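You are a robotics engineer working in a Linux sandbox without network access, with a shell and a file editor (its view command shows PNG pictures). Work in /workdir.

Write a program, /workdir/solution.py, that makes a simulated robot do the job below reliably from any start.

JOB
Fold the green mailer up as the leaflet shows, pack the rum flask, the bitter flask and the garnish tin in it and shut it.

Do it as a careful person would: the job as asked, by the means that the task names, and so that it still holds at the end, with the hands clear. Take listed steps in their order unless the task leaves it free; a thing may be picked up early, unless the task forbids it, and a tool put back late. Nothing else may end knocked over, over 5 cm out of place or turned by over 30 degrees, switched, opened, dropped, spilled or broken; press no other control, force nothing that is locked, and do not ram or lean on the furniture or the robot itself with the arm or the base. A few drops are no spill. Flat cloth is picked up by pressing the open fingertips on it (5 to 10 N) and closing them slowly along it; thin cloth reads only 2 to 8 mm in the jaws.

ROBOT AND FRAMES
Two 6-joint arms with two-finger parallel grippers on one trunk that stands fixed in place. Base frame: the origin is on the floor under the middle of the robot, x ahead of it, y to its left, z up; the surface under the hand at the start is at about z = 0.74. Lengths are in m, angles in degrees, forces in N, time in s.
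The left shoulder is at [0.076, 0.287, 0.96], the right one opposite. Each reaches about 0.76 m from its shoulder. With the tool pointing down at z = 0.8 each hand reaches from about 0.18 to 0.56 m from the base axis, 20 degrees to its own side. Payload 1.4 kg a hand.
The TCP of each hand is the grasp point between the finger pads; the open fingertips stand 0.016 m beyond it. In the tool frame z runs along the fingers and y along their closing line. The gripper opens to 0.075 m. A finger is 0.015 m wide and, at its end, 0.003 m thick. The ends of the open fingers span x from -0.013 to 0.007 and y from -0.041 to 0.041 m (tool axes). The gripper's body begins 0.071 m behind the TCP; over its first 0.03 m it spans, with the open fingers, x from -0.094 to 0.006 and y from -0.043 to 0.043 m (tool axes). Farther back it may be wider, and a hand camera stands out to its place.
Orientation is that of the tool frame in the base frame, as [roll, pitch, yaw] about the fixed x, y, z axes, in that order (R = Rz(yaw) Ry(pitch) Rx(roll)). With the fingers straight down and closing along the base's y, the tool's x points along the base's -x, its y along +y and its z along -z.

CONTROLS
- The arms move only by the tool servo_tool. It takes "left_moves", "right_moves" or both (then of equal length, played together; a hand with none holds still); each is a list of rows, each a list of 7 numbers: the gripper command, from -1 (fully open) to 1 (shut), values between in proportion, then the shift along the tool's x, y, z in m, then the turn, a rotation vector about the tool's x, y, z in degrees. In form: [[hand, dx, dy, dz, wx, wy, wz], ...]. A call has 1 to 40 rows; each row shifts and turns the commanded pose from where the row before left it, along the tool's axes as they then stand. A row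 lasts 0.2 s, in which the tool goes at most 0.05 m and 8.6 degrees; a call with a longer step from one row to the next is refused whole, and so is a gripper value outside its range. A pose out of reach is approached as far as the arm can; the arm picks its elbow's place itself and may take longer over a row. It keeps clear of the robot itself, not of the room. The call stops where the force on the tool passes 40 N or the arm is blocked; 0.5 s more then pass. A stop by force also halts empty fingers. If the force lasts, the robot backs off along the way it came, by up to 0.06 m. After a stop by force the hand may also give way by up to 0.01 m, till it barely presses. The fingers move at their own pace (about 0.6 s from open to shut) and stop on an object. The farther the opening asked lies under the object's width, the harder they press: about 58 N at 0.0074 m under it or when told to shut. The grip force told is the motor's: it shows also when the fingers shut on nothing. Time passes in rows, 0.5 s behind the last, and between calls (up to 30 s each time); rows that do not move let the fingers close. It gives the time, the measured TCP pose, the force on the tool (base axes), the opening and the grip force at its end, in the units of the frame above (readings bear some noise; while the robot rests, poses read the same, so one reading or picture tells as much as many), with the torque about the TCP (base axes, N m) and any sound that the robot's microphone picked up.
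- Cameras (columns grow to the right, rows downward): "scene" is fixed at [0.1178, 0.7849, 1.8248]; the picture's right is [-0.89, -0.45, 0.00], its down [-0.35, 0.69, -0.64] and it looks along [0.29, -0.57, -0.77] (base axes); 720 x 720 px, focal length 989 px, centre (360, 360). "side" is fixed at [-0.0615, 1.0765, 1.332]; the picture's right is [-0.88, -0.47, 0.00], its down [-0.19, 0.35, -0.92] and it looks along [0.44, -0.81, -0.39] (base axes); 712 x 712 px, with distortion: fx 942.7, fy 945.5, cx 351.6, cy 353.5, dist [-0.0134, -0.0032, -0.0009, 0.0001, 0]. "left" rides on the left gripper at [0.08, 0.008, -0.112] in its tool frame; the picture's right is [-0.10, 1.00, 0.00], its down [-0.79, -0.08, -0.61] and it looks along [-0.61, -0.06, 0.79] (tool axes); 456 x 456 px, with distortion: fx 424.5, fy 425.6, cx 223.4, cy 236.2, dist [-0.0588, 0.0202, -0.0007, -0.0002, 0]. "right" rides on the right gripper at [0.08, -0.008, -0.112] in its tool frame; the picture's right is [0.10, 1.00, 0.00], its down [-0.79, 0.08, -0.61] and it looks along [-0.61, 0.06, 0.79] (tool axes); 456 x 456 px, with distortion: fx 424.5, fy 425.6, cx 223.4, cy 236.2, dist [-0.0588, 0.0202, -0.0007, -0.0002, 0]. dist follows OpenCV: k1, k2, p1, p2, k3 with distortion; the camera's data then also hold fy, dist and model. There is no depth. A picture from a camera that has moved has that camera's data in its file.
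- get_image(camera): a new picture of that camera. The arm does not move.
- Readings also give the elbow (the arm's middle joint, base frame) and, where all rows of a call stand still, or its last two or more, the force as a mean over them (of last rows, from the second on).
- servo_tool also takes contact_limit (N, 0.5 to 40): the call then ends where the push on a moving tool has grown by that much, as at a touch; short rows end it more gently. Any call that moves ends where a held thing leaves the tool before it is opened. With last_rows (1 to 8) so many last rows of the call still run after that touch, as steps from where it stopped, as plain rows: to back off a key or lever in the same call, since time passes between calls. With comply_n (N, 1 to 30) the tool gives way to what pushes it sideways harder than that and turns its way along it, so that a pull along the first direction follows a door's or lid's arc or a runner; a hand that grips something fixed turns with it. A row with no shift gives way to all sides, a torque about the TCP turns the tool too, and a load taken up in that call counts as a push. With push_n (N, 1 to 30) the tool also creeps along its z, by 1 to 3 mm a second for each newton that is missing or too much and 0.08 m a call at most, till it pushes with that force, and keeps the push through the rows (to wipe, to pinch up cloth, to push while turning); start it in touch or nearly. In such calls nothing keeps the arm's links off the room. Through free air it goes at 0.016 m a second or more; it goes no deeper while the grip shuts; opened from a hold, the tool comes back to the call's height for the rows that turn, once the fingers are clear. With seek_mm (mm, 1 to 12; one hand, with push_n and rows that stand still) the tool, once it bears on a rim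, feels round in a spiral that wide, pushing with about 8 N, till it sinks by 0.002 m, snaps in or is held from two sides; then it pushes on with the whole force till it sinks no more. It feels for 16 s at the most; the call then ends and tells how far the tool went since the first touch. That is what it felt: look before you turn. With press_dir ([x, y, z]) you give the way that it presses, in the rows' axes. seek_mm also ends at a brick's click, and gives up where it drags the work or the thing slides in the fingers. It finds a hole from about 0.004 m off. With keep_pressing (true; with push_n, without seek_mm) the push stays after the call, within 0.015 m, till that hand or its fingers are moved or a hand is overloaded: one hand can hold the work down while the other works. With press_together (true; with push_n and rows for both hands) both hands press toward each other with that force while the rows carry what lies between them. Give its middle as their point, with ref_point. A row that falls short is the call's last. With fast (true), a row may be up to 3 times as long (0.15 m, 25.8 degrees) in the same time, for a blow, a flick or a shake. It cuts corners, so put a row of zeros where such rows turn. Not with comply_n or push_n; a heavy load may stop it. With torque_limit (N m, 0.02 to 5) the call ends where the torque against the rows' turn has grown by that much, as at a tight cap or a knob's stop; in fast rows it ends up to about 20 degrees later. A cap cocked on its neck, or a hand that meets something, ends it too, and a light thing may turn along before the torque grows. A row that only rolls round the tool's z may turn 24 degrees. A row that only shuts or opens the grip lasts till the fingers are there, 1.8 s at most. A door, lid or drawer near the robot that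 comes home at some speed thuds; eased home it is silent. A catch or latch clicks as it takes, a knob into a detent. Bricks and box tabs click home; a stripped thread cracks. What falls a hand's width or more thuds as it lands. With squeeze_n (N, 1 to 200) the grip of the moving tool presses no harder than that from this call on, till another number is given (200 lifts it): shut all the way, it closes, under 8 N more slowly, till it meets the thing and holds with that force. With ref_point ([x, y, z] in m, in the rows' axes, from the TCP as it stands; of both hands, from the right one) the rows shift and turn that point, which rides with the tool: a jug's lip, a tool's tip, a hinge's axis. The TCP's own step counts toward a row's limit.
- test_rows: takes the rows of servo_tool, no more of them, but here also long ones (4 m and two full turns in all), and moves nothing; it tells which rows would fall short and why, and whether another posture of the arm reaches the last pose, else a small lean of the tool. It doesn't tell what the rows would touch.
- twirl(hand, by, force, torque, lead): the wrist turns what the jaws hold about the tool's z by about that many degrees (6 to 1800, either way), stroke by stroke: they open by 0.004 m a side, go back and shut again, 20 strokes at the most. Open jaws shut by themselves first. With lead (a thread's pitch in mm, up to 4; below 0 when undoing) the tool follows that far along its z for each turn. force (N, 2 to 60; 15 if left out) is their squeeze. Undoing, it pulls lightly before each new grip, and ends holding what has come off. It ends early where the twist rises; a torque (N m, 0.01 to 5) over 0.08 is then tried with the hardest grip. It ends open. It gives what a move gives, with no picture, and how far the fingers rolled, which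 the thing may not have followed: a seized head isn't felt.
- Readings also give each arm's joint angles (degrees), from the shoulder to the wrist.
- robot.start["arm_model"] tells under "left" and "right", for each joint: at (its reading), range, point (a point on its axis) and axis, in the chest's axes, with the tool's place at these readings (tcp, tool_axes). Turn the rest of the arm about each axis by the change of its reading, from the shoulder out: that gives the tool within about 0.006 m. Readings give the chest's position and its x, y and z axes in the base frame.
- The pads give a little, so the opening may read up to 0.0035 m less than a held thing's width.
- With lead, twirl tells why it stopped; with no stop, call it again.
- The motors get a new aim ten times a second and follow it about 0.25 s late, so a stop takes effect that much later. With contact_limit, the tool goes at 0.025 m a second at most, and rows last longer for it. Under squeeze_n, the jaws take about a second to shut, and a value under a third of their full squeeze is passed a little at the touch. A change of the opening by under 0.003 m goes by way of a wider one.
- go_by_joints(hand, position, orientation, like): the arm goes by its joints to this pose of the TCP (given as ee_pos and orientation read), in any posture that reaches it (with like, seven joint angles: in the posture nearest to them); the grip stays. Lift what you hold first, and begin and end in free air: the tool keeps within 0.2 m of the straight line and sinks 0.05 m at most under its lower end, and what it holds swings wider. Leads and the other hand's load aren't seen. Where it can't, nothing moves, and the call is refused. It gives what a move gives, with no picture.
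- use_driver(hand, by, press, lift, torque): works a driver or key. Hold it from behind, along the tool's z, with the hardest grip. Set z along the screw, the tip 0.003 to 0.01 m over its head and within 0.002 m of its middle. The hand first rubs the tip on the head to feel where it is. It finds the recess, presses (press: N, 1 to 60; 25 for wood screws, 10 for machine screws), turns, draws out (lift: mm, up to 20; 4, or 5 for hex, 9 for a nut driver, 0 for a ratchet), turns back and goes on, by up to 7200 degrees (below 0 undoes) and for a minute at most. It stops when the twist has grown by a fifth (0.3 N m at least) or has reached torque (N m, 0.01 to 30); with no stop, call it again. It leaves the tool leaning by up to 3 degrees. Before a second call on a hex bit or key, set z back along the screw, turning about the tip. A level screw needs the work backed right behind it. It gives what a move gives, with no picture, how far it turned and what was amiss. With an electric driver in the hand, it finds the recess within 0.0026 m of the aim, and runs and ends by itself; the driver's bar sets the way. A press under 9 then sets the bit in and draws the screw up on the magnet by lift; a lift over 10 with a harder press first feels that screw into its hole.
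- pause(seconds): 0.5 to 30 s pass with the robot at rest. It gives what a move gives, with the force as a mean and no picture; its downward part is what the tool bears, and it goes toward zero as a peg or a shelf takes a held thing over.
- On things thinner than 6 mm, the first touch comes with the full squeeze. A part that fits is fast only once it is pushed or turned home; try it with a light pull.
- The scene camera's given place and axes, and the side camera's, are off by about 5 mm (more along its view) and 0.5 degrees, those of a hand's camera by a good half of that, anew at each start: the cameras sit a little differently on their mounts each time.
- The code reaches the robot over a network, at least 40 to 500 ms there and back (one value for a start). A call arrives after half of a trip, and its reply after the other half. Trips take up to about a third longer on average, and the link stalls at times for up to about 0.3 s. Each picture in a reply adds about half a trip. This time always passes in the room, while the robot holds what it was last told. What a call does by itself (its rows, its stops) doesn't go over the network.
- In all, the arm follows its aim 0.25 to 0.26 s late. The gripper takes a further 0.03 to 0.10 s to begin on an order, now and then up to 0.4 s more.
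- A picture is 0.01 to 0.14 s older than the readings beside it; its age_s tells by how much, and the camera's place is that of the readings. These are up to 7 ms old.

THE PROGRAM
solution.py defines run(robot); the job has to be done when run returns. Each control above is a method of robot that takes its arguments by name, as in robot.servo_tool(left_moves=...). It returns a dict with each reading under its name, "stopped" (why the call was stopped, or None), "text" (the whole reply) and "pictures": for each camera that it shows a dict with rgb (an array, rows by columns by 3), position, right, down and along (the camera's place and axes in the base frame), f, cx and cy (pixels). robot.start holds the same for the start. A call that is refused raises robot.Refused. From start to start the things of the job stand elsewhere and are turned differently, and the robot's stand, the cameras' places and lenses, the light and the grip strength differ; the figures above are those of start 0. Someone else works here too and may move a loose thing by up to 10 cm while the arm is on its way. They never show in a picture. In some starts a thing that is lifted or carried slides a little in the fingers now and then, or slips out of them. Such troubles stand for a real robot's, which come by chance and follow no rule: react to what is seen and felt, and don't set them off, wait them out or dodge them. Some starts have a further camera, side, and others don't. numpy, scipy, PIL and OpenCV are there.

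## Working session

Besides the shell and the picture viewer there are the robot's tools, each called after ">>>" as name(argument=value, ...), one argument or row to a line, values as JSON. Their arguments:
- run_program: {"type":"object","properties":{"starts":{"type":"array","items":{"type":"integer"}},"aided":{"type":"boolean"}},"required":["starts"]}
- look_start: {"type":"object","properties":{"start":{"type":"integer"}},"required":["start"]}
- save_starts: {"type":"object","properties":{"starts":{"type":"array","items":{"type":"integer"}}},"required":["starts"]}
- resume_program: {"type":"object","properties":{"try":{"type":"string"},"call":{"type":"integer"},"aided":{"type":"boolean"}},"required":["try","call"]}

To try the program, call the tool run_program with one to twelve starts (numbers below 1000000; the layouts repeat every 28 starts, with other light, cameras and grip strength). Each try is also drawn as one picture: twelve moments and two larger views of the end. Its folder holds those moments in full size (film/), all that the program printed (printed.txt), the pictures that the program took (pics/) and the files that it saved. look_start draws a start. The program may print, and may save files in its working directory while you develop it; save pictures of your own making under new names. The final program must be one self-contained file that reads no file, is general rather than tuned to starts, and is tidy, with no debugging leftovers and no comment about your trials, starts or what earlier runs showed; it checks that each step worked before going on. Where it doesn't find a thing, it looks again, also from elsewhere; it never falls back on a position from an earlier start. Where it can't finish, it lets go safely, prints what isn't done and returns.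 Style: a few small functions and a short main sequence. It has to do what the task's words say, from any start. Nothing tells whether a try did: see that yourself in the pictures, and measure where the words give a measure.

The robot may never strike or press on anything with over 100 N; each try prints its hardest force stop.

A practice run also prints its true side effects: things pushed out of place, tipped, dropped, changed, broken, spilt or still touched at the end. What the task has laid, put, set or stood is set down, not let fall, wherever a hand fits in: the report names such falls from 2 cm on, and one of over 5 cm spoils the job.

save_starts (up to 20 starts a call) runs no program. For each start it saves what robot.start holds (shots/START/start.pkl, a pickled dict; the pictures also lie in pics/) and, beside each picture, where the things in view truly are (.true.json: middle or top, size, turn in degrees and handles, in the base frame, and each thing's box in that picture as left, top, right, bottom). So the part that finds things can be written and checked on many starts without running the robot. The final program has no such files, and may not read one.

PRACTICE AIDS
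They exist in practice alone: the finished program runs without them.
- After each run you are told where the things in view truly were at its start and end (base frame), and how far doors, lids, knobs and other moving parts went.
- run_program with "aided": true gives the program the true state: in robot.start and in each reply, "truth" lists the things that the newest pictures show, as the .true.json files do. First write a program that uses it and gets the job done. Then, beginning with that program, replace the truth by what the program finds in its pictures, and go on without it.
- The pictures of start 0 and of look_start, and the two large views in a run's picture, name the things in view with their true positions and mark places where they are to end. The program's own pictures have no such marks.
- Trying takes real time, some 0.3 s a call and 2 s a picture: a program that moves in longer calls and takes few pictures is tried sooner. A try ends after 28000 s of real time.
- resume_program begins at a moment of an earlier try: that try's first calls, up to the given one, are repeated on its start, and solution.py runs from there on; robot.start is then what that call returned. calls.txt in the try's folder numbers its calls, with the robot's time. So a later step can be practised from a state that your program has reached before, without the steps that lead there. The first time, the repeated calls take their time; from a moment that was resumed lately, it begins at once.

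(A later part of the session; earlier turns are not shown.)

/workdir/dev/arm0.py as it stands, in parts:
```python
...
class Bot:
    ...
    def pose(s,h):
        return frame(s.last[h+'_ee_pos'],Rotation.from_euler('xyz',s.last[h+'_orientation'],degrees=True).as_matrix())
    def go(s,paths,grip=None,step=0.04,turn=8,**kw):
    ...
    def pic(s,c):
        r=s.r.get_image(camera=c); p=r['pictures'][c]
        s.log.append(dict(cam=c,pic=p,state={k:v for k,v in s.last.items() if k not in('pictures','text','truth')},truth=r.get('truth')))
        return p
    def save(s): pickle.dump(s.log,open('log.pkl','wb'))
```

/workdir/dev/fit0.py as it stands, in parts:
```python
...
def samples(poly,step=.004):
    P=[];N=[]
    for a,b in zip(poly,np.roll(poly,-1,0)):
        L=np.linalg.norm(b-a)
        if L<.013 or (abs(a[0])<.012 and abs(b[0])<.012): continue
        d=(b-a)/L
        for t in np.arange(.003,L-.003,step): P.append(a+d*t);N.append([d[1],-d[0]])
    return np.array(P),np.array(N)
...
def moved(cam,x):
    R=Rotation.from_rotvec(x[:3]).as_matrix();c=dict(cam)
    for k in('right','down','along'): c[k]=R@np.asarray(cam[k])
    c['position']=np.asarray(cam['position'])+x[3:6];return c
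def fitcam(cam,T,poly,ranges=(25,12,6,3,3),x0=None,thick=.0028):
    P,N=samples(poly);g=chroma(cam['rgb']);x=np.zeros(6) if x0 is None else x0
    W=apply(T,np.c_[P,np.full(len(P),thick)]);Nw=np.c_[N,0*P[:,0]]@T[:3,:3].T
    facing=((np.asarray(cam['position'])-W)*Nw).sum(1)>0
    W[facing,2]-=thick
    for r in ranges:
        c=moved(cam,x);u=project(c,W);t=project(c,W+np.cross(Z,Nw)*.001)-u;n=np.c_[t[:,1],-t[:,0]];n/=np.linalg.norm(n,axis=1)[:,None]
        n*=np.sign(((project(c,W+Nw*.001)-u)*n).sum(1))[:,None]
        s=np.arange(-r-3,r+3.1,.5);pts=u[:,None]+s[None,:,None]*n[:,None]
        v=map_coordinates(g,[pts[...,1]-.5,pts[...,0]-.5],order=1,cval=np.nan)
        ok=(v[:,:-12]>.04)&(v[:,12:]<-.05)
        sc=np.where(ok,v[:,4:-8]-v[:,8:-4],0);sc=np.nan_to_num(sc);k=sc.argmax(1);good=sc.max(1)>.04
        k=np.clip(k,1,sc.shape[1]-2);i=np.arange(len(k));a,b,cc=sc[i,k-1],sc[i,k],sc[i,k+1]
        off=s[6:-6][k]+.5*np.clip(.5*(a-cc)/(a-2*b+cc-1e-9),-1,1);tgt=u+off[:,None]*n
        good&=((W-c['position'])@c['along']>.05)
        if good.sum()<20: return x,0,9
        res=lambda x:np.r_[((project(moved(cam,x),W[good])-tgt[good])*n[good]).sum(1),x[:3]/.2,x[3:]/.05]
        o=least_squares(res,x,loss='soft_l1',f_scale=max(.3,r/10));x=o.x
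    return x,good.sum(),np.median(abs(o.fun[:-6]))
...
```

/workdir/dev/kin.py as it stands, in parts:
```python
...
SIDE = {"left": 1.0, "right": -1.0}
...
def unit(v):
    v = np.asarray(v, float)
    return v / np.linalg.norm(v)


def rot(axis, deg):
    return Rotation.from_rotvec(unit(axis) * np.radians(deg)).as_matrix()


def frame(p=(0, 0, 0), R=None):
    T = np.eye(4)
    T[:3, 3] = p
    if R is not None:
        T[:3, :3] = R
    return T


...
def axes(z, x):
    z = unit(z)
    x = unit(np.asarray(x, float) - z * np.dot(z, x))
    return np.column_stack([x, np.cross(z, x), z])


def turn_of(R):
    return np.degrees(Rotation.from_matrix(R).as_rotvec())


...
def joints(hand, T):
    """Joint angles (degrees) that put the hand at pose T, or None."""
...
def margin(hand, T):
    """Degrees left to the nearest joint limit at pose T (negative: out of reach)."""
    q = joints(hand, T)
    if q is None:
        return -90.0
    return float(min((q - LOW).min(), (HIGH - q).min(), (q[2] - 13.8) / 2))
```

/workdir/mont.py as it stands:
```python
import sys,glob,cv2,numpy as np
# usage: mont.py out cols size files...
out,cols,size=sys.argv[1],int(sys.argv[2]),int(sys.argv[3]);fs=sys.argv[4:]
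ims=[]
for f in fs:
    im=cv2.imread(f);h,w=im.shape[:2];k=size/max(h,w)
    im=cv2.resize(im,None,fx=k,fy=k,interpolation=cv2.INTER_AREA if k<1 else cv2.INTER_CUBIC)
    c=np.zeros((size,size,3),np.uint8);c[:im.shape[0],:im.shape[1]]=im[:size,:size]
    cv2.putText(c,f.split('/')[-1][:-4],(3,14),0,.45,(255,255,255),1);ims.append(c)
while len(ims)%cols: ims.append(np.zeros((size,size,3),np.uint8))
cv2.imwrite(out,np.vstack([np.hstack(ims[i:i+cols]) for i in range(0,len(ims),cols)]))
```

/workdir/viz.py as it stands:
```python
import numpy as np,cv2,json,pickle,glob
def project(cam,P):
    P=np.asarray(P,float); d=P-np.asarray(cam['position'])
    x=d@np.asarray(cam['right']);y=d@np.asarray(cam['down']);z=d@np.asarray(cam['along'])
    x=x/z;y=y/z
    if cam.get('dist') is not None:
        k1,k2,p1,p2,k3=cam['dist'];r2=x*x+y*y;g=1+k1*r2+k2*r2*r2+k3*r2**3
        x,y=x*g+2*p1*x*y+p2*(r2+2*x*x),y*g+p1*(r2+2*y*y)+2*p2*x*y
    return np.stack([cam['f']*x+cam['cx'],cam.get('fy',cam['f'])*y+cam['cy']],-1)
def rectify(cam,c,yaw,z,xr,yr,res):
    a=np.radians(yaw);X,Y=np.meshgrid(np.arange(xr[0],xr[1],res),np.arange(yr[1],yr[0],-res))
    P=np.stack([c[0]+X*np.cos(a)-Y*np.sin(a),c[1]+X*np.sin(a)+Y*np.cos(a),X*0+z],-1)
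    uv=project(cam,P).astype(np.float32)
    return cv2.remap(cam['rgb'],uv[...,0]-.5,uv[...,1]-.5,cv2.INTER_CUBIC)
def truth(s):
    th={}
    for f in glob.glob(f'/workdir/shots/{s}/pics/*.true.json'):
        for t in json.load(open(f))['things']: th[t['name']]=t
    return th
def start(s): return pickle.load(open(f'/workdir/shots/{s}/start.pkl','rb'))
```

View /tmp/r.png

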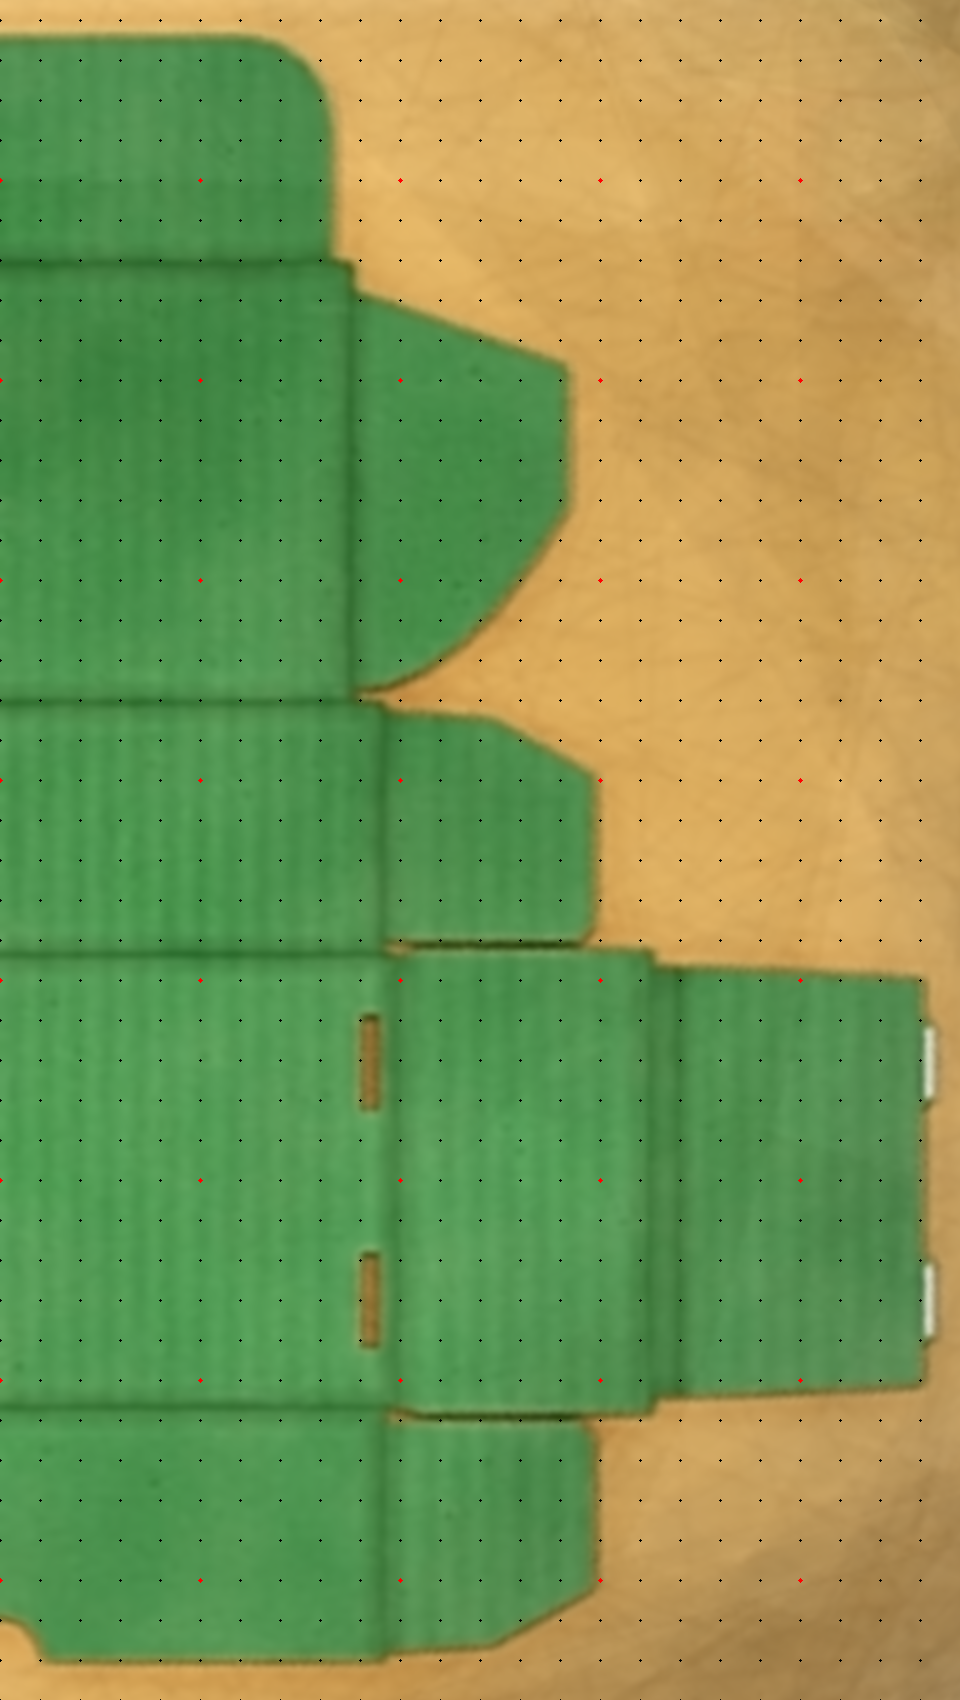

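```bash
cd /workdir; sed -i 's/    W\[facing,2\]-=thick/    #W[facing,2]-=thick/' dev/fit0.py; python3 dev/fit0.py | awk '{print $3}' | tr '\n' ' '; python3 -c "
import numpy as np,cv2
im=np.load('/tmp/avg.npy');im=(im[:,1:]+im[:,:0:-1])/2
im=im[:,959:]
g=im[...,1];c=(im[...,1]-im[...,0])
def mins(v,f):
    from scipy.signal import find_peaks
    from scipy.ndimage import gaussian_filter1d as G
    d=G(v,12)-G(v,2);p,_=find_peaks(d,height=1.5);return [f(i) for i in p]
def cross(v,f):
    i=np.nonzero(np.diff(np.sign(v)))[0];return [f(k+.5) for k in i]
fx=lambda i:i/4;fy=lambda i:295-i/4
row=lambda a,y0,y1:a[int((295-y1)*4):int((295-y0)*4)].mean(0)
col=lambda a,x0,x1:a[:,int(x0*4):int(x1*4)].mean(1)
print();print('y creases',mins(col(g,20,60),fy),cross(col(c,20,55),fy))
for y in [(-10,10),(-95,-70),(70,95),(175,198),(235,260),(22,36)]: print(y,mins(row(g,*y),fx),cross(row(c,*y),fx))
for x in [(2,3),(70,71),(76,77),(91.5,93),(100,101),(110,111),(120,121),(130,131),(138,139),(144,145),(154,156),(172,174),(222,224)]: print(x,cross(col(c,*x),fy))
"
python3 -c "
from viz import *
rows=[]
for h in('left','right'):
  for k in (0,1):
    ims=[]
    for s in range(0,28,2):
        im=start(s)['pictures'][h]['rgb']
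        x,y={('left',0):(113,190),('left',1):(335,170),('right',0):(113,172),('right',1):(343,197)}[h,k]
        ims.append(cv2.resize(im[y-25:y+25,x-25:x+25],None,fx=2,fy=2,interpolation=cv2.INTER_CUBIC))
    rows.append(np.hstack(ims))
cv2.imwrite('/tmp/r.png',np.vstack(rows)[...,::-1])"
```

```text
0.25 0.19 0.26 0.23 0.2 0.26 0.2 0.26 0.16 0.27 0.2 0.35 0.22 0.2 0.31 1.11 0.23 0.23 0.25 1.18 0.17 0.25 0.31 0.27 0.23 0.19 0.48 0.21 
y creases [np.float64(285.0), np.float64(248.25), np.float64(229.0), np.float64(119.5), np.float64(56.75), np.float64(-56.25), np.float64(-119.25)] [np.float64(286.125), np.float64(-119.625)]
(-10, 10) [np.float64(3.5), np.float64(11.5), np.float64(19.0), np.float64(26.75), np.float64(34.25), np.float64(42.5), np.float64(57.75), np.float64(72.5), np.float64(80.5), np.float64(98.5), np.float64(111.25), np.float64(119.25), np.float64(126.75), np.float64(134.5), np.float64(142.0), np.float64(149.75), np.float64(161.75), np.float64(169.0), np.float64(184.75), np.float64(199.5), np.float64(207.25), np.float64(215.0), np.float64(222.75), np.float64(229.5)] [np.float64(229.875)]
(-95, -70) [np.float64(95.25), np.float64(107.25), np.float64(115.0), np.float64(130.25), np.float64(138.0), np.float64(147.75)] [np.float64(147.875)]
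(70, 95) [np.float64(3.75), np.float64(11.5), np.float64(19.5), np.float64(26.75), np.float64(34.5), np.float64(42.25), np.float64(50.0), np.float64(57.25), np.float64(65.5), np.float64(73.0), np.float64(81.0), np.float64(95.25), np.float64(125.0), np.float64(147.75)] [np.float64(148.125)]
(175, 198) [np.float64(4.0), np.float64(11.5), np.float64(19.25), np.float64(26.75), np.float64(34.75), np.float64(42.25), np.float64(50.0), np.float64(57.5), np.float64(65.0), np.float64(73.25), np.float64(87.25), np.float64(141.25)] [np.float64(141.625)]
(235, 260) [np.float64(7.75), np.float64(15.5), np.float64(23.25), np.float64(30.75), np.float64(38.5), np.float64(46.0), np.float64(53.75), np.float64(61.75), np.float64(69.25), np.float64(82.5)] [np.float64(82.875)]
(22, 36) [np.float64(3.75), np.float64(11.5), np.float64(19.75), np.float64(26.5), np.float64(34.75), np.float64(50.25), np.float64(58.5), np.float64(90.0), np.float64(94.25), np.float64(98.75), np.float64(111.5), np.float64(119.0), np.float64(127.25), np.float64(134.5), np.float64(142.0), np.float64(149.75), np.float64(162.0), np.float64(169.0), np.float64(184.25), np.float64(192.0), np.float64(215.0), np.float64(222.75), np.float64(229.0), np.float64(233.25), np.float64(237.0)] [np.float64(90.125), np.float64(94.125), np.float64(231.875)]
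(2, 3) [np.float64(286.125), np.float64(-109.375)]
(70, 71) [np.float64(283.625), np.float64(-119.625)]
(76, 77) [np.float64(279.375), np.float64(-119.625)]
(91.5, 93) [np.float64(221.125), np.float64(122.625), np.float64(120.375), np.float64(40.625), np.float64(18.875), np.float64(-18.875), np.float64(-40.625), np.float64(-119.375)]
(100, 101) [np.float64(218.375), np.float64(125.125), np.float64(117.125), np.float64(59.125), np.float64(57.625), np.float64(-57.875), np.float64(-59.125), np.float64(-117.125)]
(110, 111) [np.float64(214.875), np.float64(130.875), np.float64(116.625), np.float64(-116.625)]
(120, 121) [np.float64(211.125), np.float64(139.625), np.float64(115.875), np.float64(-115.875)]
(130, 131) [np.float64(207.625), np.float64(151.625), np.float64(111.375), np.float64(-111.625)]
(138, 139) [np.float64(204.875), np.float64(163.375), np.float64(106.875), np.float64(-106.875)]
(144, 145) [np.float64(103.625), np.float64(-103.625)]
(154, 156) [np.float64(57.875), np.float64(-58.125)]
(172, 174) [np.float64(53.625), np.float64(-53.625)]
(222, 224) [np.float64(51.125), np.float64(-51.125)]
```

View /tmp/r.png

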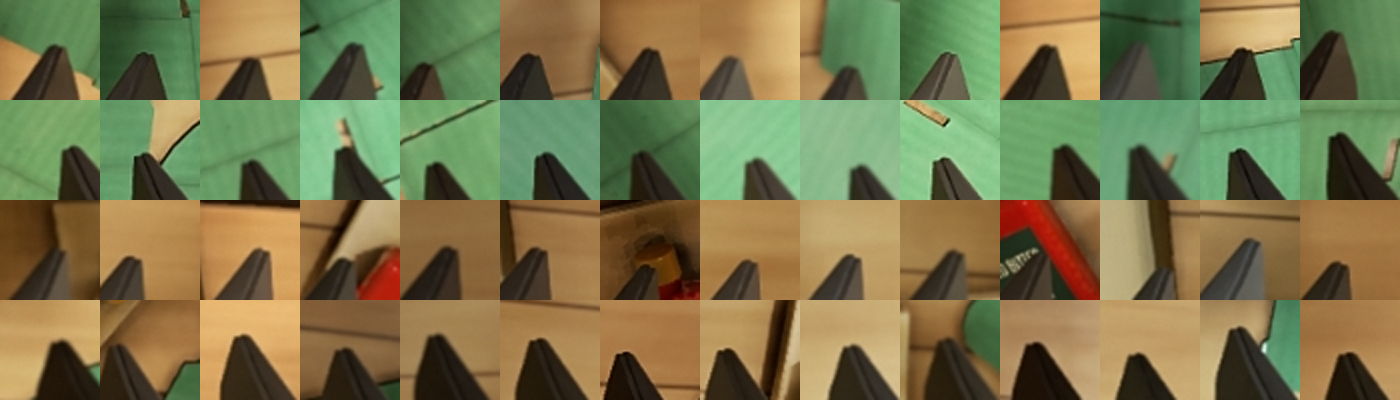

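```bash
cd /workdir; cat >> dev/kin.py <<'E'


def chain(hand, q):
    """Frames of the six joints and of the TCP at joint angles q."""
    s = SIDE[hand]
    steps = [((0.06, 0.3 * s, 0.96), Z, -s * q[0]), ((0.02, 0, 0), Y, q[1]), ((0, 0, 0.264), Y, q[2] - 90),
             ((0.245, 0, 0.06), Y, q[3] - 90), ((0, 0, -0.074), X, s * (q[4] - 90)), ((0, 0, 0), Z, s * q[5])]
    T, out = np.eye(4), []
    for p, a, deg in steps:
        T = T @ frame(p, rot(a, deg))
        out.append(T)
    return out + [T @ frame((-0.044, 0, -0.1663), np.diag([-1.0, 1, -1]))]


def forward(hand, q):
    return chain(hand, q)[-1]
E
cat >> dev/arm0.py <<'E'
    def q(s,h): return np.delete(s.last[h+'_joint angles'],2)
    def jgo(s,targets,grip=None,**kw):
        paths={}
        for h,T in targets.items():
            assert margin(h,T)>1,(h,joints(h,T))
            a,b=joints(h,s.cmd[h]),joints(h,T)
            paths[h]=(a,b)
        n=max(1,int(max(abs(b-a).max() for a,b in paths.values())/5))
        return s.go({h:[forward(h,a+(b-a)*t) for t in np.linspace(0,1,n+1)[1:]] for h,(a,b) in paths.items()},grip,step=.048,turn=8.4,**kw)
def down(p,yaw=0,tilt=0,side=0): return frame(p,rot(Z,yaw)@rot(Y,tilt)@rot(X,side)@axes(-Z,-X))
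def tr(t,name): return next((x for x in t if x['name']==name),None)
E
python3 - <<'E'
import re
s=open('/workdir/dev/fit0.py').read()
s=re.sub(r"half=\[.*\]\n","half=[(11,-119.4),(95,-119.4),(95,-117.3),(123,-115.7),(147.8,-101.8),(147.8,-62.5),(147.8,-57.7),(161.3,-57.7),(161.3,-53.9),(168,-53.8),(229.6,-50.8),(229.6,50.8),(168,53.8),(161.3,53.9),(161.3,57.7),(147.8,57.7),(147.8,62.5),(147.8,101.8),(123,115.7),(95,117.3),(87.2,122),(100.5,125.1),(110.5,130.9),(120.5,139.6),(130.5,151.6),(141.4,168.5),(141.4,203.8),(87.2,222.8),(87.2,229.2),(82.6,229.2),(82.6,265),(80,274),(76.5,279.4),(70.5,283.6),(62,285.8)]\n",s,1)
s=s.replace("L<.013 or","L<.011 or")
open('/workdir/dev/fit0.py','w').write(s)
E
cat > /tmp/t.py <<'E'
import sys; sys.path[:0]=['/workdir','/workdir/dev']
from kin import *
for h in SIDE:
    q=np.array([20,30,80,40,60,-50.]);print(joints(h,forward(h,q)))
E
python3 /tmp/t.py
cat > solution.py <<'E'
import sys; sys.path[:0]=['/workdir/dev']
from arm0 import *
def run(robot):
    b=Bot(robot); rng=np.random.default_rng(1)
    m=tr(robot.start['truth'],'green mailer'); c=np.array(m['centre'])
    park={'left':down([.25,.5,.98],45),'right':down([.25,-.5,.98],-45)}
    b.jgo(park,{'left':-1,'right':-1}); b.pic('scene')
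    for h in SIDE:
        poses=[]
        while len(poses)<22:
            R=down([0,0,0],rng.uniform(-180,180),rng.uniform(-25,55),rng.uniform(-35,35))[:3,:3]
            tgt=c+[*rng.uniform(-.08,.08,2),0]; v=R@unit([-.45,0,.89]); cam=tgt-v*rng.uniform(.25,.45)
            T=frame(cam-R@[.08,0,-.112],R)
            if margin(h,T)>5 and .84<T[2,3]<1.05 and v[2]<-.65 and T[0,3]<.55 and T[0,3]>.22: poses.append(T)
        while poses:
            i=np.argmin([abs(joints(h,T)-b.q(h)).max() for T in poses]);T=poses.pop(i)
            b.jgo({h:T}); b.pic(h)
            if np.abs(b.pose(h)-b.cmd[h]).max()>.02: print(b.last['text'][:200]); b.cmd[h]=b.pose(h)
        b.jgo({h:park[h]})
    b.save()
E
```

```text
[ 20.  30.  80.  40.  60. -50.]
[ 20.  30.  80.  40.  60. -50.]<stdin>:3: DeprecationWarning: 'count' is passed as positional argument
```

>>> run_program(
  starts=[26,0],
  aided=true,
)

```text
start 26: the program ran to its end; ended at 129 s after 92 calls; force stops 0; side effects: none; picture: runs/005_start26/film.png
truly, at the start (base frame, m): green mailer middle [0.434, 0.072, 0.741], turned -97.0 degrees; rum flask middle [0.603, -0.36, 0.76], turned 101.0 degrees; green mailer inside top [0.437, 0.071, 0.743], turned -97.0 degrees; bitter flask middle [0.585, -0.27, 0.76], turned 97.0 degrees; garnish tin middle [0.567, -0.18, 0.759], turned 104.0 degrees; green mailer front wall middle [0.346, 0.082, 0.741], turned to 0.0 degrees (shut 90.0, open 0.0); green mailer right front ear middle [0.334, -0.038, 0.741], turned to -0.0 degrees (shut 90.0, open 0.0); green mailer left front ear middle [0.361, 0.201, 0.741], turned to -0.0 degrees (shut 90.0, open 0.0); green mailer right outer wall middle [0.419, -0.058, 0.741], turned to -0.0 degrees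 (shut 90.0, open 0.0); green mailer right wall top middle [0.415, -0.092, 0.741], turned to 0.0 degrees (shut 90.0, open 0.0); green mailer right inner wall middle [0.411, -0.126, 0.741], turned to 0.0 degrees (shut 90.0, open 0.0); green mailer left outer wall middle [0.448, 0.201, 0.741], turned to -0.0 degrees (shut 90.0, open 0.0); green mailer back wall middle [0.521, 0.062, 0.741], turned to -0.0 degrees (shut 90.0, open 0.0); green mailer right back ear middle [0.506, -0.057, 0.741], turned to 0.0 degrees (shut 90.0, open 0.0); green mailer left wall top middle [0.452, 0.235, 0.741], turned to 0.0 degrees (shut 90.0, open 0.0); green mailer left inner wall middle [0.456, 0.269, 0.741], turned to 0.0 degrees (shut 90.0, open 0.0)
truly, at the end (base frame, m): green mailer middle [0.434, 0.072, 0.741], turned -97.0 degrees; rum flask middle [0.603, -0.36, 0.76], turned 101.0 degrees; green mailer inside top [0.437, 0.071, 0.743], turned -97.0 degrees; bitter flask middle [0.585, -0.27, 0.76], turned 97.0 degrees; garnish tin middle [0.567, -0.18, 0.759], turned 104.0 degrees; green mailer left inner wall middle [0.456, 0.269, 0.741], turned to 0.0 degrees (shut 90.0, open 0.0); green mailer left front ear middle [0.361, 0.201, 0.741], turned to -0.0 degrees (shut 90.0, open 0.0); green mailer left wall top middle [0.452, 0.235, 0.741], turned to 0.0 degrees (shut 90.0, open 0.0); green mailer left outer wall middle [0.448, 0.201, 0.741], turned to -0.0 degrees (shut 90.0, open 0.0)
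truly, parts that move: green mailer front wall turns from 90 (shut) to 0 (open) degrees: 0 at the start, 0 to 0 on the way, 0 at the end; green mailer right front ear turns from 90 (shut) to 0 (open) degrees: -0 at the start, -0 to -0 on the way, -0 at the end; green mailer left front ear turns from 90 (shut) to 0 (open) degrees: -0 at the start, -0 to -0 on the way, -0 at the end; green mailer right outer wall turns from 90 (shut) to 0 (open) degrees: -0 at the start, -0 to -0 on the way, -0 at the end; green mailer right wall top turns from 90 (shut) to 0 (open) degrees: 0 at the start, 0 to 0 on the way, 0 at the end; green mailer right inner wall turns from 90 (shut) to 0 (open) degrees: 0 at the start, 0 to 0 on the way, 0 at the end; green mailer left outer wall turns from 90 (shut) to 0 (open) degrees: -0 at the start, -0 to -0 on the way, -0 at the end; green mailer back wall turns from 90 (shut) to 0 (open) degrees: -0 at the start, -0 to -0 on the way, -0 at the end

start 0: the program ran to its end; ended at 125 s after 92 calls; force stops 0; side effects: none; picture: runs/005_start0/film.png
truly, at the start (base frame, m): green mailer middle [0.439, 0.19, 0.741], turned -125.0 degrees; rum flask middle [0.498, -0.172, 0.76], turned 4.0 degrees; green mailer inside top [0.442, 0.188, 0.743], turned -125.0 degrees; bitter flask middle [0.59, -0.165, 0.76], turned 0.0 degrees; garnish tin middle [0.682, -0.159, 0.759], turned 7.0 degrees; green mailer right inner wall middle [0.326, 0.027, 0.741], turned to 0.0 degrees (shut 90.0, open 0.0); green mailer right front ear middle [0.299, 0.141, 0.741], turned to -0.0 degrees (shut 90.0, open 0.0); green mailer right wall top middle [0.345, 0.055, 0.741], turned to 0.0 degrees (shut 90.0, open 0.0); green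 mailer right back ear middle [0.442, 0.043, 0.741], turned to 0.0 degrees (shut 90.0, open 0.0); green mailer right outer wall middle [0.365, 0.084, 0.741], turned to -0.0 degrees (shut 90.0, open 0.0); green mailer right lid wing middle [0.52, 0.0, 0.741], turned to 0.0 degrees (shut 90.0, open 0.0); goods board middle [0.59, -0.165, 0.745], turned -86.0 degrees; green mailer front wall middle [0.367, 0.24, 0.741], turned to 0.0 degrees (shut 90.0, open 0.0); green mailer back wall middle [0.511, 0.14, 0.741], turned to -0.0 degrees (shut 90.0, open 0.0); green mailer lid middle [0.582, 0.091, 0.741], turned to -0.0 degrees (shut 90.0, open 0.0); green mailer left front ear middle [0.436, 0.338, 0.741], turned to -0.0 degrees (shut 90.0, open 0.0)
truly, at the end (base frame, m): green mailer middle [0.439, 0.19, 0.741], turned -125.0 degrees; rum flask middle [0.498, -0.172, 0.76], turned 4.0 degrees; green mailer inside top [0.442, 0.188, 0.743], turned -125.0 degrees; bitter flask middle [0.59, -0.165, 0.76], turned 0.0 degrees; garnish tin middle [0.682, -0.159, 0.759], turned 7.0 degrees; green mailer left front ear middle [0.436, 0.338, 0.741], turned to -0.0 degrees (shut 90.0, open 0.0); green mailer front wall middle [0.367, 0.24, 0.741], turned to 0.0 degrees (shut 90.0, open 0.0); green mailer left outer wall middle [0.513, 0.297, 0.741], turned to -0.0 degrees (shut 90.0, open 0.0); green mailer left wall top middle [0.532, 0.326, 0.741], turned to 0.0 degrees (shut 90.0, open 0.0); green mailer left inner wall middle [0.552, 0.354, 0.741], turned to 0.0 degrees (shut 90.0, open 0.0); green mailer right front ear middle [0.299, 0.141, 0.741], turned to -0.0 degrees (shut 90.0, open 0.0)
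truly, parts that move: green mailer right inner wall turns from 90 (shut) to 0 (open) degrees: 0 at the start, 0 to 0 on the way, 0 at the end; green mailer right front ear turns from 90 (shut) to 0 (open) degrees: -0 at the start, -0 to -0 on the way, -0 at the end; green mailer right wall top turns from 90 (shut) to 0 (open) degrees: 0 at the start, 0 to 0 on the way, 0 at the end; green mailer right back ear turns from 90 (shut) to 0 (open) degrees: 0 at the start, 0 to 0 on the way, 0 at the end; green mailer right outer wall turns from 90 (shut) to 0 (open) degrees: -0 at the start, -0 to -0 on the way, -0 at the end; green mailer right lid wing turns from 90 (shut) to 0 (open) degrees: 0 at the start, 0 to 0 on the way, 0 at the end; green mailer front wall turns from 90 (shut) to 0 (open) degrees: 0 at the start, 0 to 0 on the way, 0 at the end; green mailer back wall turns from 90 (shut) to 0 (open) degrees: -0 at the start, -0 to -0 on the way, -0 at the end
STOP stopped in row 17 (right hand): the arm was blocked (forearm on something outside); the commanded pose is now the measured one
clock: 36.3
left_ee_pos: [0.4836, 0.1489, 0.8749]
left_orientation: [-173.9, -12.6, 71.5]
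left_wrist_force: [-3.3, 2.5, -2.1]
left_torque: [-0.15, -0.2, -0.02]
left_gripper_width: 0.075
left_finger_fo
clock: 38.3
left_ee_pos: [0.4735, 0.2889, 0.9431]
left_orientation: [-177.7, 4.9, 70.8]
left_wrist_force: [5.5, -0.6, 0.7]
left_torque: [0.05, 0.04, 0.04]
left_gripper_width: 0.075
left_finger_force: 
STOP stopped in row 22 (right hand): the arm was blocked; the commanded pose is now the measured one
```

```bash
cd /workdir; grep -n -i -E "stop|block" runs/005_start0/calls.txt; ls runs/005_start0/film; python3 mont.py /tmp/m.png 4 360 runs/005_start0/film/*.png
cat > dev/cal0.py <<'E'
from fit0 import *
np.set_printoptions(precision=1,suppress=True,linewidth=200)
def camT(c):
    R=np.column_stack([c['right'],c['down'],c['along']]);u,_,v=np.linalg.svd(R);return frame(c['position'],u@v)
def p6(x): return frame(x[3:6],Rotation.from_rotvec(x[:3]).as_matrix())
def log6(T): return np.r_[Rotation.from_matrix(T[:3,:3]).as_rotvec(),T[:3,3]]
inv=np.linalg.inv
def load(run,s):
    L=pickle.load(open(f'/workdir/runs/{run}_start{s}/log.pkl','rb'))
    m=truth(s)['green mailer'];B=frame([*m['centre'][:2],.74],rot(Z,m['yaw']));D={'left':[],'right':[]}
    for e in L:
        h=e['cam']
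        if h not in D: continue
        x,k,r=fitcam(e['pic'],B,poly,(40,25,12,6,3,3))
        if k<110 or r>.45: continue
        st=e['state'];T=frame(st[h+'_ee_pos'],Rotation.from_euler('xyz',st[h+'_orientation'],degrees=True).as_matrix())
        D[h].append(dict(T=T,q=np.delete(st[h+'_joint angles'],2),C=camT(moved(e['pic'],x)),Cr=camT(e['pic']),k=k,r=r,pic=e['pic']))
    return B,D
if __name__=='__main__':
    out={s:load('005',s) for s in (26,0)};pickle.dump(out,open('/tmp/cal.pkl','wb'))
    for s,(B,D) in out.items():
        for h in D:
            print(s,h,len(D[h]))
            for d in D[h][:8]:
                M=inv(d['T'])@d['Cr'];Tt=d['C']@inv(M)
                print(d['q'],d['k'],round(d['r'],2),(Tt[:3,3]-d['T'][:3,3])*1000,turn_of(Tt[:3,:3]@d['T'][:3,:3].T),'fk',(forward(h,d['q'])[:3,3]-d['T'][:3,3])*1000,M[:3,3]*1000)
E
cd dev; python3 cal0.py
```

```text
00_0s.png
01_12s.png
02_18s.png
03_32s.png
04_44s.png
05_58s.png
06_67s.png
07_79s.png
08_92s.png
09_104s.png
10_116s.png
11_125s.png
26 left 13
[ -8.1   7.3 105.4  62.   50.6  48.4] 190 0.22 [ 1.5  7.2 -0.4] [ 0.8 -0.4 -1.2] fk [ 0.1 -0.1  0.2] [  81.1    8.4 -111.3]
[29.1 37.6 63.2 72.5 80.1 95.5] 152 0.16 [-0.   2.3  0.4] [ 1.9 -0.7 -1.1] fk [-0.   0.  -0.2] [  81.9    8.9 -110.8]
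[ 50.9  23.9  76.8  78.  107.5  57.8] 129 0.2 [2.3 1.7 4.5] [ 1.3 -0.9 -1.3] fk [ 0.1 -0.4 -0.3] [  82.     9.  -110.6]
[ 43.6  17.8  94.2  68.  105.4  -3.1] 187 0.16 [ 6.4 -0.8  5.9] [ 1.  -0.7 -1.3] fk [ 0.1 -0.3  0. ] [  82.3    8.2 -110.6]
[ 29.9 -22.6 127.8  53.9  92.1 -23.5] 241 0.15 [4.8 1.9 5.9] [ 1.  -0.7 -1. ] fk [-0.1 -0.3 -0.1] [  82.     8.3 -111.1]
[ 52.4  14.8 120.8  24.8 101.    3.6] 116 0.14 [ 4.9 -0.5  3.4] [ 1.4 -1.2 -1. ] fk [0.2 0.1 0.1] [  82.3    8.6 -110.9]
[ 42.2  32.9  73.9  75.8  96.3 -43.8] 124 0.17 [ 2.4 -7.4  2.3] [ 1.2 -1.2 -1.2] fk [ 0.   0.2 -0.3] [  82.2    7.4 -110.5]
[ 51.9  49.3  53.9  75.3 123.  -55.8] 121 0.14 [-0.6 -7.7  0.8] [ 1.  -0.9 -1.2] fk [ 0.  -0.2 -0.1] [  81.9    7.4 -110.6]
26 right 13
[21.1 24.9 88.8 61.9 54.6 48.9] 221 0.21 [ 0.6  2.2 -5.1] [-0.5  0.9  0.2] fk [-0.1 -0.1 -0.4] [  79.8   -9.1 -111.5]
[41.9 25.4 81.1 65.1 76.5  4. ] 119 0.11 [ 2.2  1.2 -3.1] [-2.3  0.9 -0. ] fk [ 0.  -0.  -0.4] [  80.7   -8.2 -111.3]
[ 28.2  12.7 102.5  58.7  68.5  -5.7] 154 0.13 [ 0.4  1.2 -5.7] [-0.8  0.9  0.2] fk [-0.2 -0.1  0.1] [  81.5   -8.9 -111.4]
[ 31.1  39.8  79.3  43.2  80.7 -25.7] 113 0.13 [ 3.1 -2.6 -8.2] [-0.9  1.   0.2] fk [0.4 0.  0.4] [  80.8   -8.4 -110.6]
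[ 29.   55.4  42.6  80.4  68.3 -32.5] 135 0.2 [ 1.5  0.4 -6.4] [-1.1  0.9  0.4] fk [ 0.2  0.2 -0.1] [  81.1   -8.2 -111.4]
[ 37.   37.5  61.3  68.5  81.2 110.6] 136 0.15 [ -0.1  -2.1 -11.7] [-1.1  0.8  0.4] fk [ 0.1  0.  -0.2] [  79.2   -8.8 -111.4]
[ 56.6  27.3  73.8  67.1  95.4 100.6] 182 0.2 [  3.3  -2.  -11.1] [-1.9  0.9  0.2] fk [0.2 0.1 0.4] [  79.6   -9.  -111.5]
[ 65.   46.2  56.3  69.  106.2  74.3] 150 0.17 [  7.8  -2.1 -11.3] [-2.5  0.9 -0.2] fk [-0.3  0.1  0.3] [  80.4   -9.  -111.7]
0 left 14
[-27.6  20.4  88.8  81.   51.4  23.3] 201 0.24 [11.8 -5.8  4.9] [-2.7  3.6 -0.6] fk [ 0.  -0.2  0.3] [  78.8    7.3 -112.2]
[ -8.9 -12.7 118.2  72.2  52.   59.6] 230 0.26 [ 6.9  0.1 -2.1] [-1.   4.5 -0.7] fk [0.1 0.1 0.1] [  80.     7.4 -112. ]
[15.8 21.1 86.6 63.7 90.3 59. ] 137 0.29 [ 0.7  6.4 -5.5] [ 1.5  5.  -1.1] fk [-0.1  0.  -0. ] [  79.     7.5 -111.9]
[ 35.9   4.3 101.   68.5 106.7  42. ] 166 0.16 [ 1.9 11.1 -5.5] [ 3.6  4.4 -0.7] fk [ 0.1  0.  -0.3] [  79.2    8.3 -111.4]
[ 34.5  -1.8 139.6  20.1  95.  -12.8] 141 0.2 [  0.3  12.7 -12.7] [ 2.9  4.3 -1.3] fk [0.6 0.2 0.6] [  80.1    8.9 -111.7]
[ 59.1  36.2 104.7  65.2 141.2 -44.7] 128 0.2 [11.7 17.4 -0.4] [ 5.4  2.7 -0. ] fk [-0.1 -0.4  0.1] [  80.9    7.9 -110.7]
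[ 51.1  11.9  94.4  79.9 119.2 -34. ] 178 0.24 [ 3.6 12.6 -3.3] [ 4.6  3.3 -0.8] fk [0.1 0.1 0. ] [  80.8    8.5 -111. ]
[ 40.6  25.6  92.7  52.7 122.  -69.2] 114 0.17 [ 2.1 12.1 -8.4] [ 4.1  4.6 -1. ] fk [0.1 0.2 0.2] [  80.5    8.3 -110.6]
0 right 18
[18.4 38.2 76.7 59.7 42.4 59.4] 221 0.18 [-5.6  0.5 -2.3] [ 0.9 -2.5 -0.5] fk [ 0.1 -0.4 -0.1] [  80.7   -8.7 -111.1]
[34.6 36.4 72.4 57.5 57.1 65.1] 202 0.24 [-2.8  2.3 -1.7] [ 1.3 -1.9 -0.5] fk [-0.4  0.  -0.1] [  81.2   -8.7 -110.7]
[53.8 43.7 56.1 68.9 88.3 33.1] 152 0.18 [-0.4  6.6 -2.1] [ 1.6 -1.5 -0.7] fk [ 0.2 -0.2  0.2] [  81.2   -7.9 -111.2]
[51.6 51.3 39.7 78.5 79.2 13.7] 121 0.17 [1.2 9.3 5.4] [ 0.2 -1.1 -0.2] fk [0.4 0.  0. ] [  80.9   -7.7 -111.2]
[37.  38.8 56.6 77.9 64.7  5.1] 195 0.22 [ 0.6  4.9 -2.9] [ 1.2 -2.1 -0.8] fk [-0.  -0.1 -0.3] [  81.2   -7.8 -110.8]
[ 67.8  34.2  66.1  72.4 113.4  15.2] 222 0.22 [-3.2  9.8 -1.7] [ 1.9 -0.7 -0.6] fk [ 0.5  0.4 -0.1] [  81.    -7.2 -111.8]
[34.7 21.7 84.9 55.9 78.2 -1.9] 264 0.21 [1.2 4.5 0.3] [ 1.2 -2.1 -0.8] fk [ 0.1 -0.2  0.2] [  80.8   -7.5 -111.3]
[42.  27.2 83.7 57.7 71.3  8.5] 211 0.2 [ 0.6  6.2 -1.5] [ 1.4 -1.9 -0.6] fk [ 0.   0.2 -0.3] [  81.1   -7.  -111.1]
```

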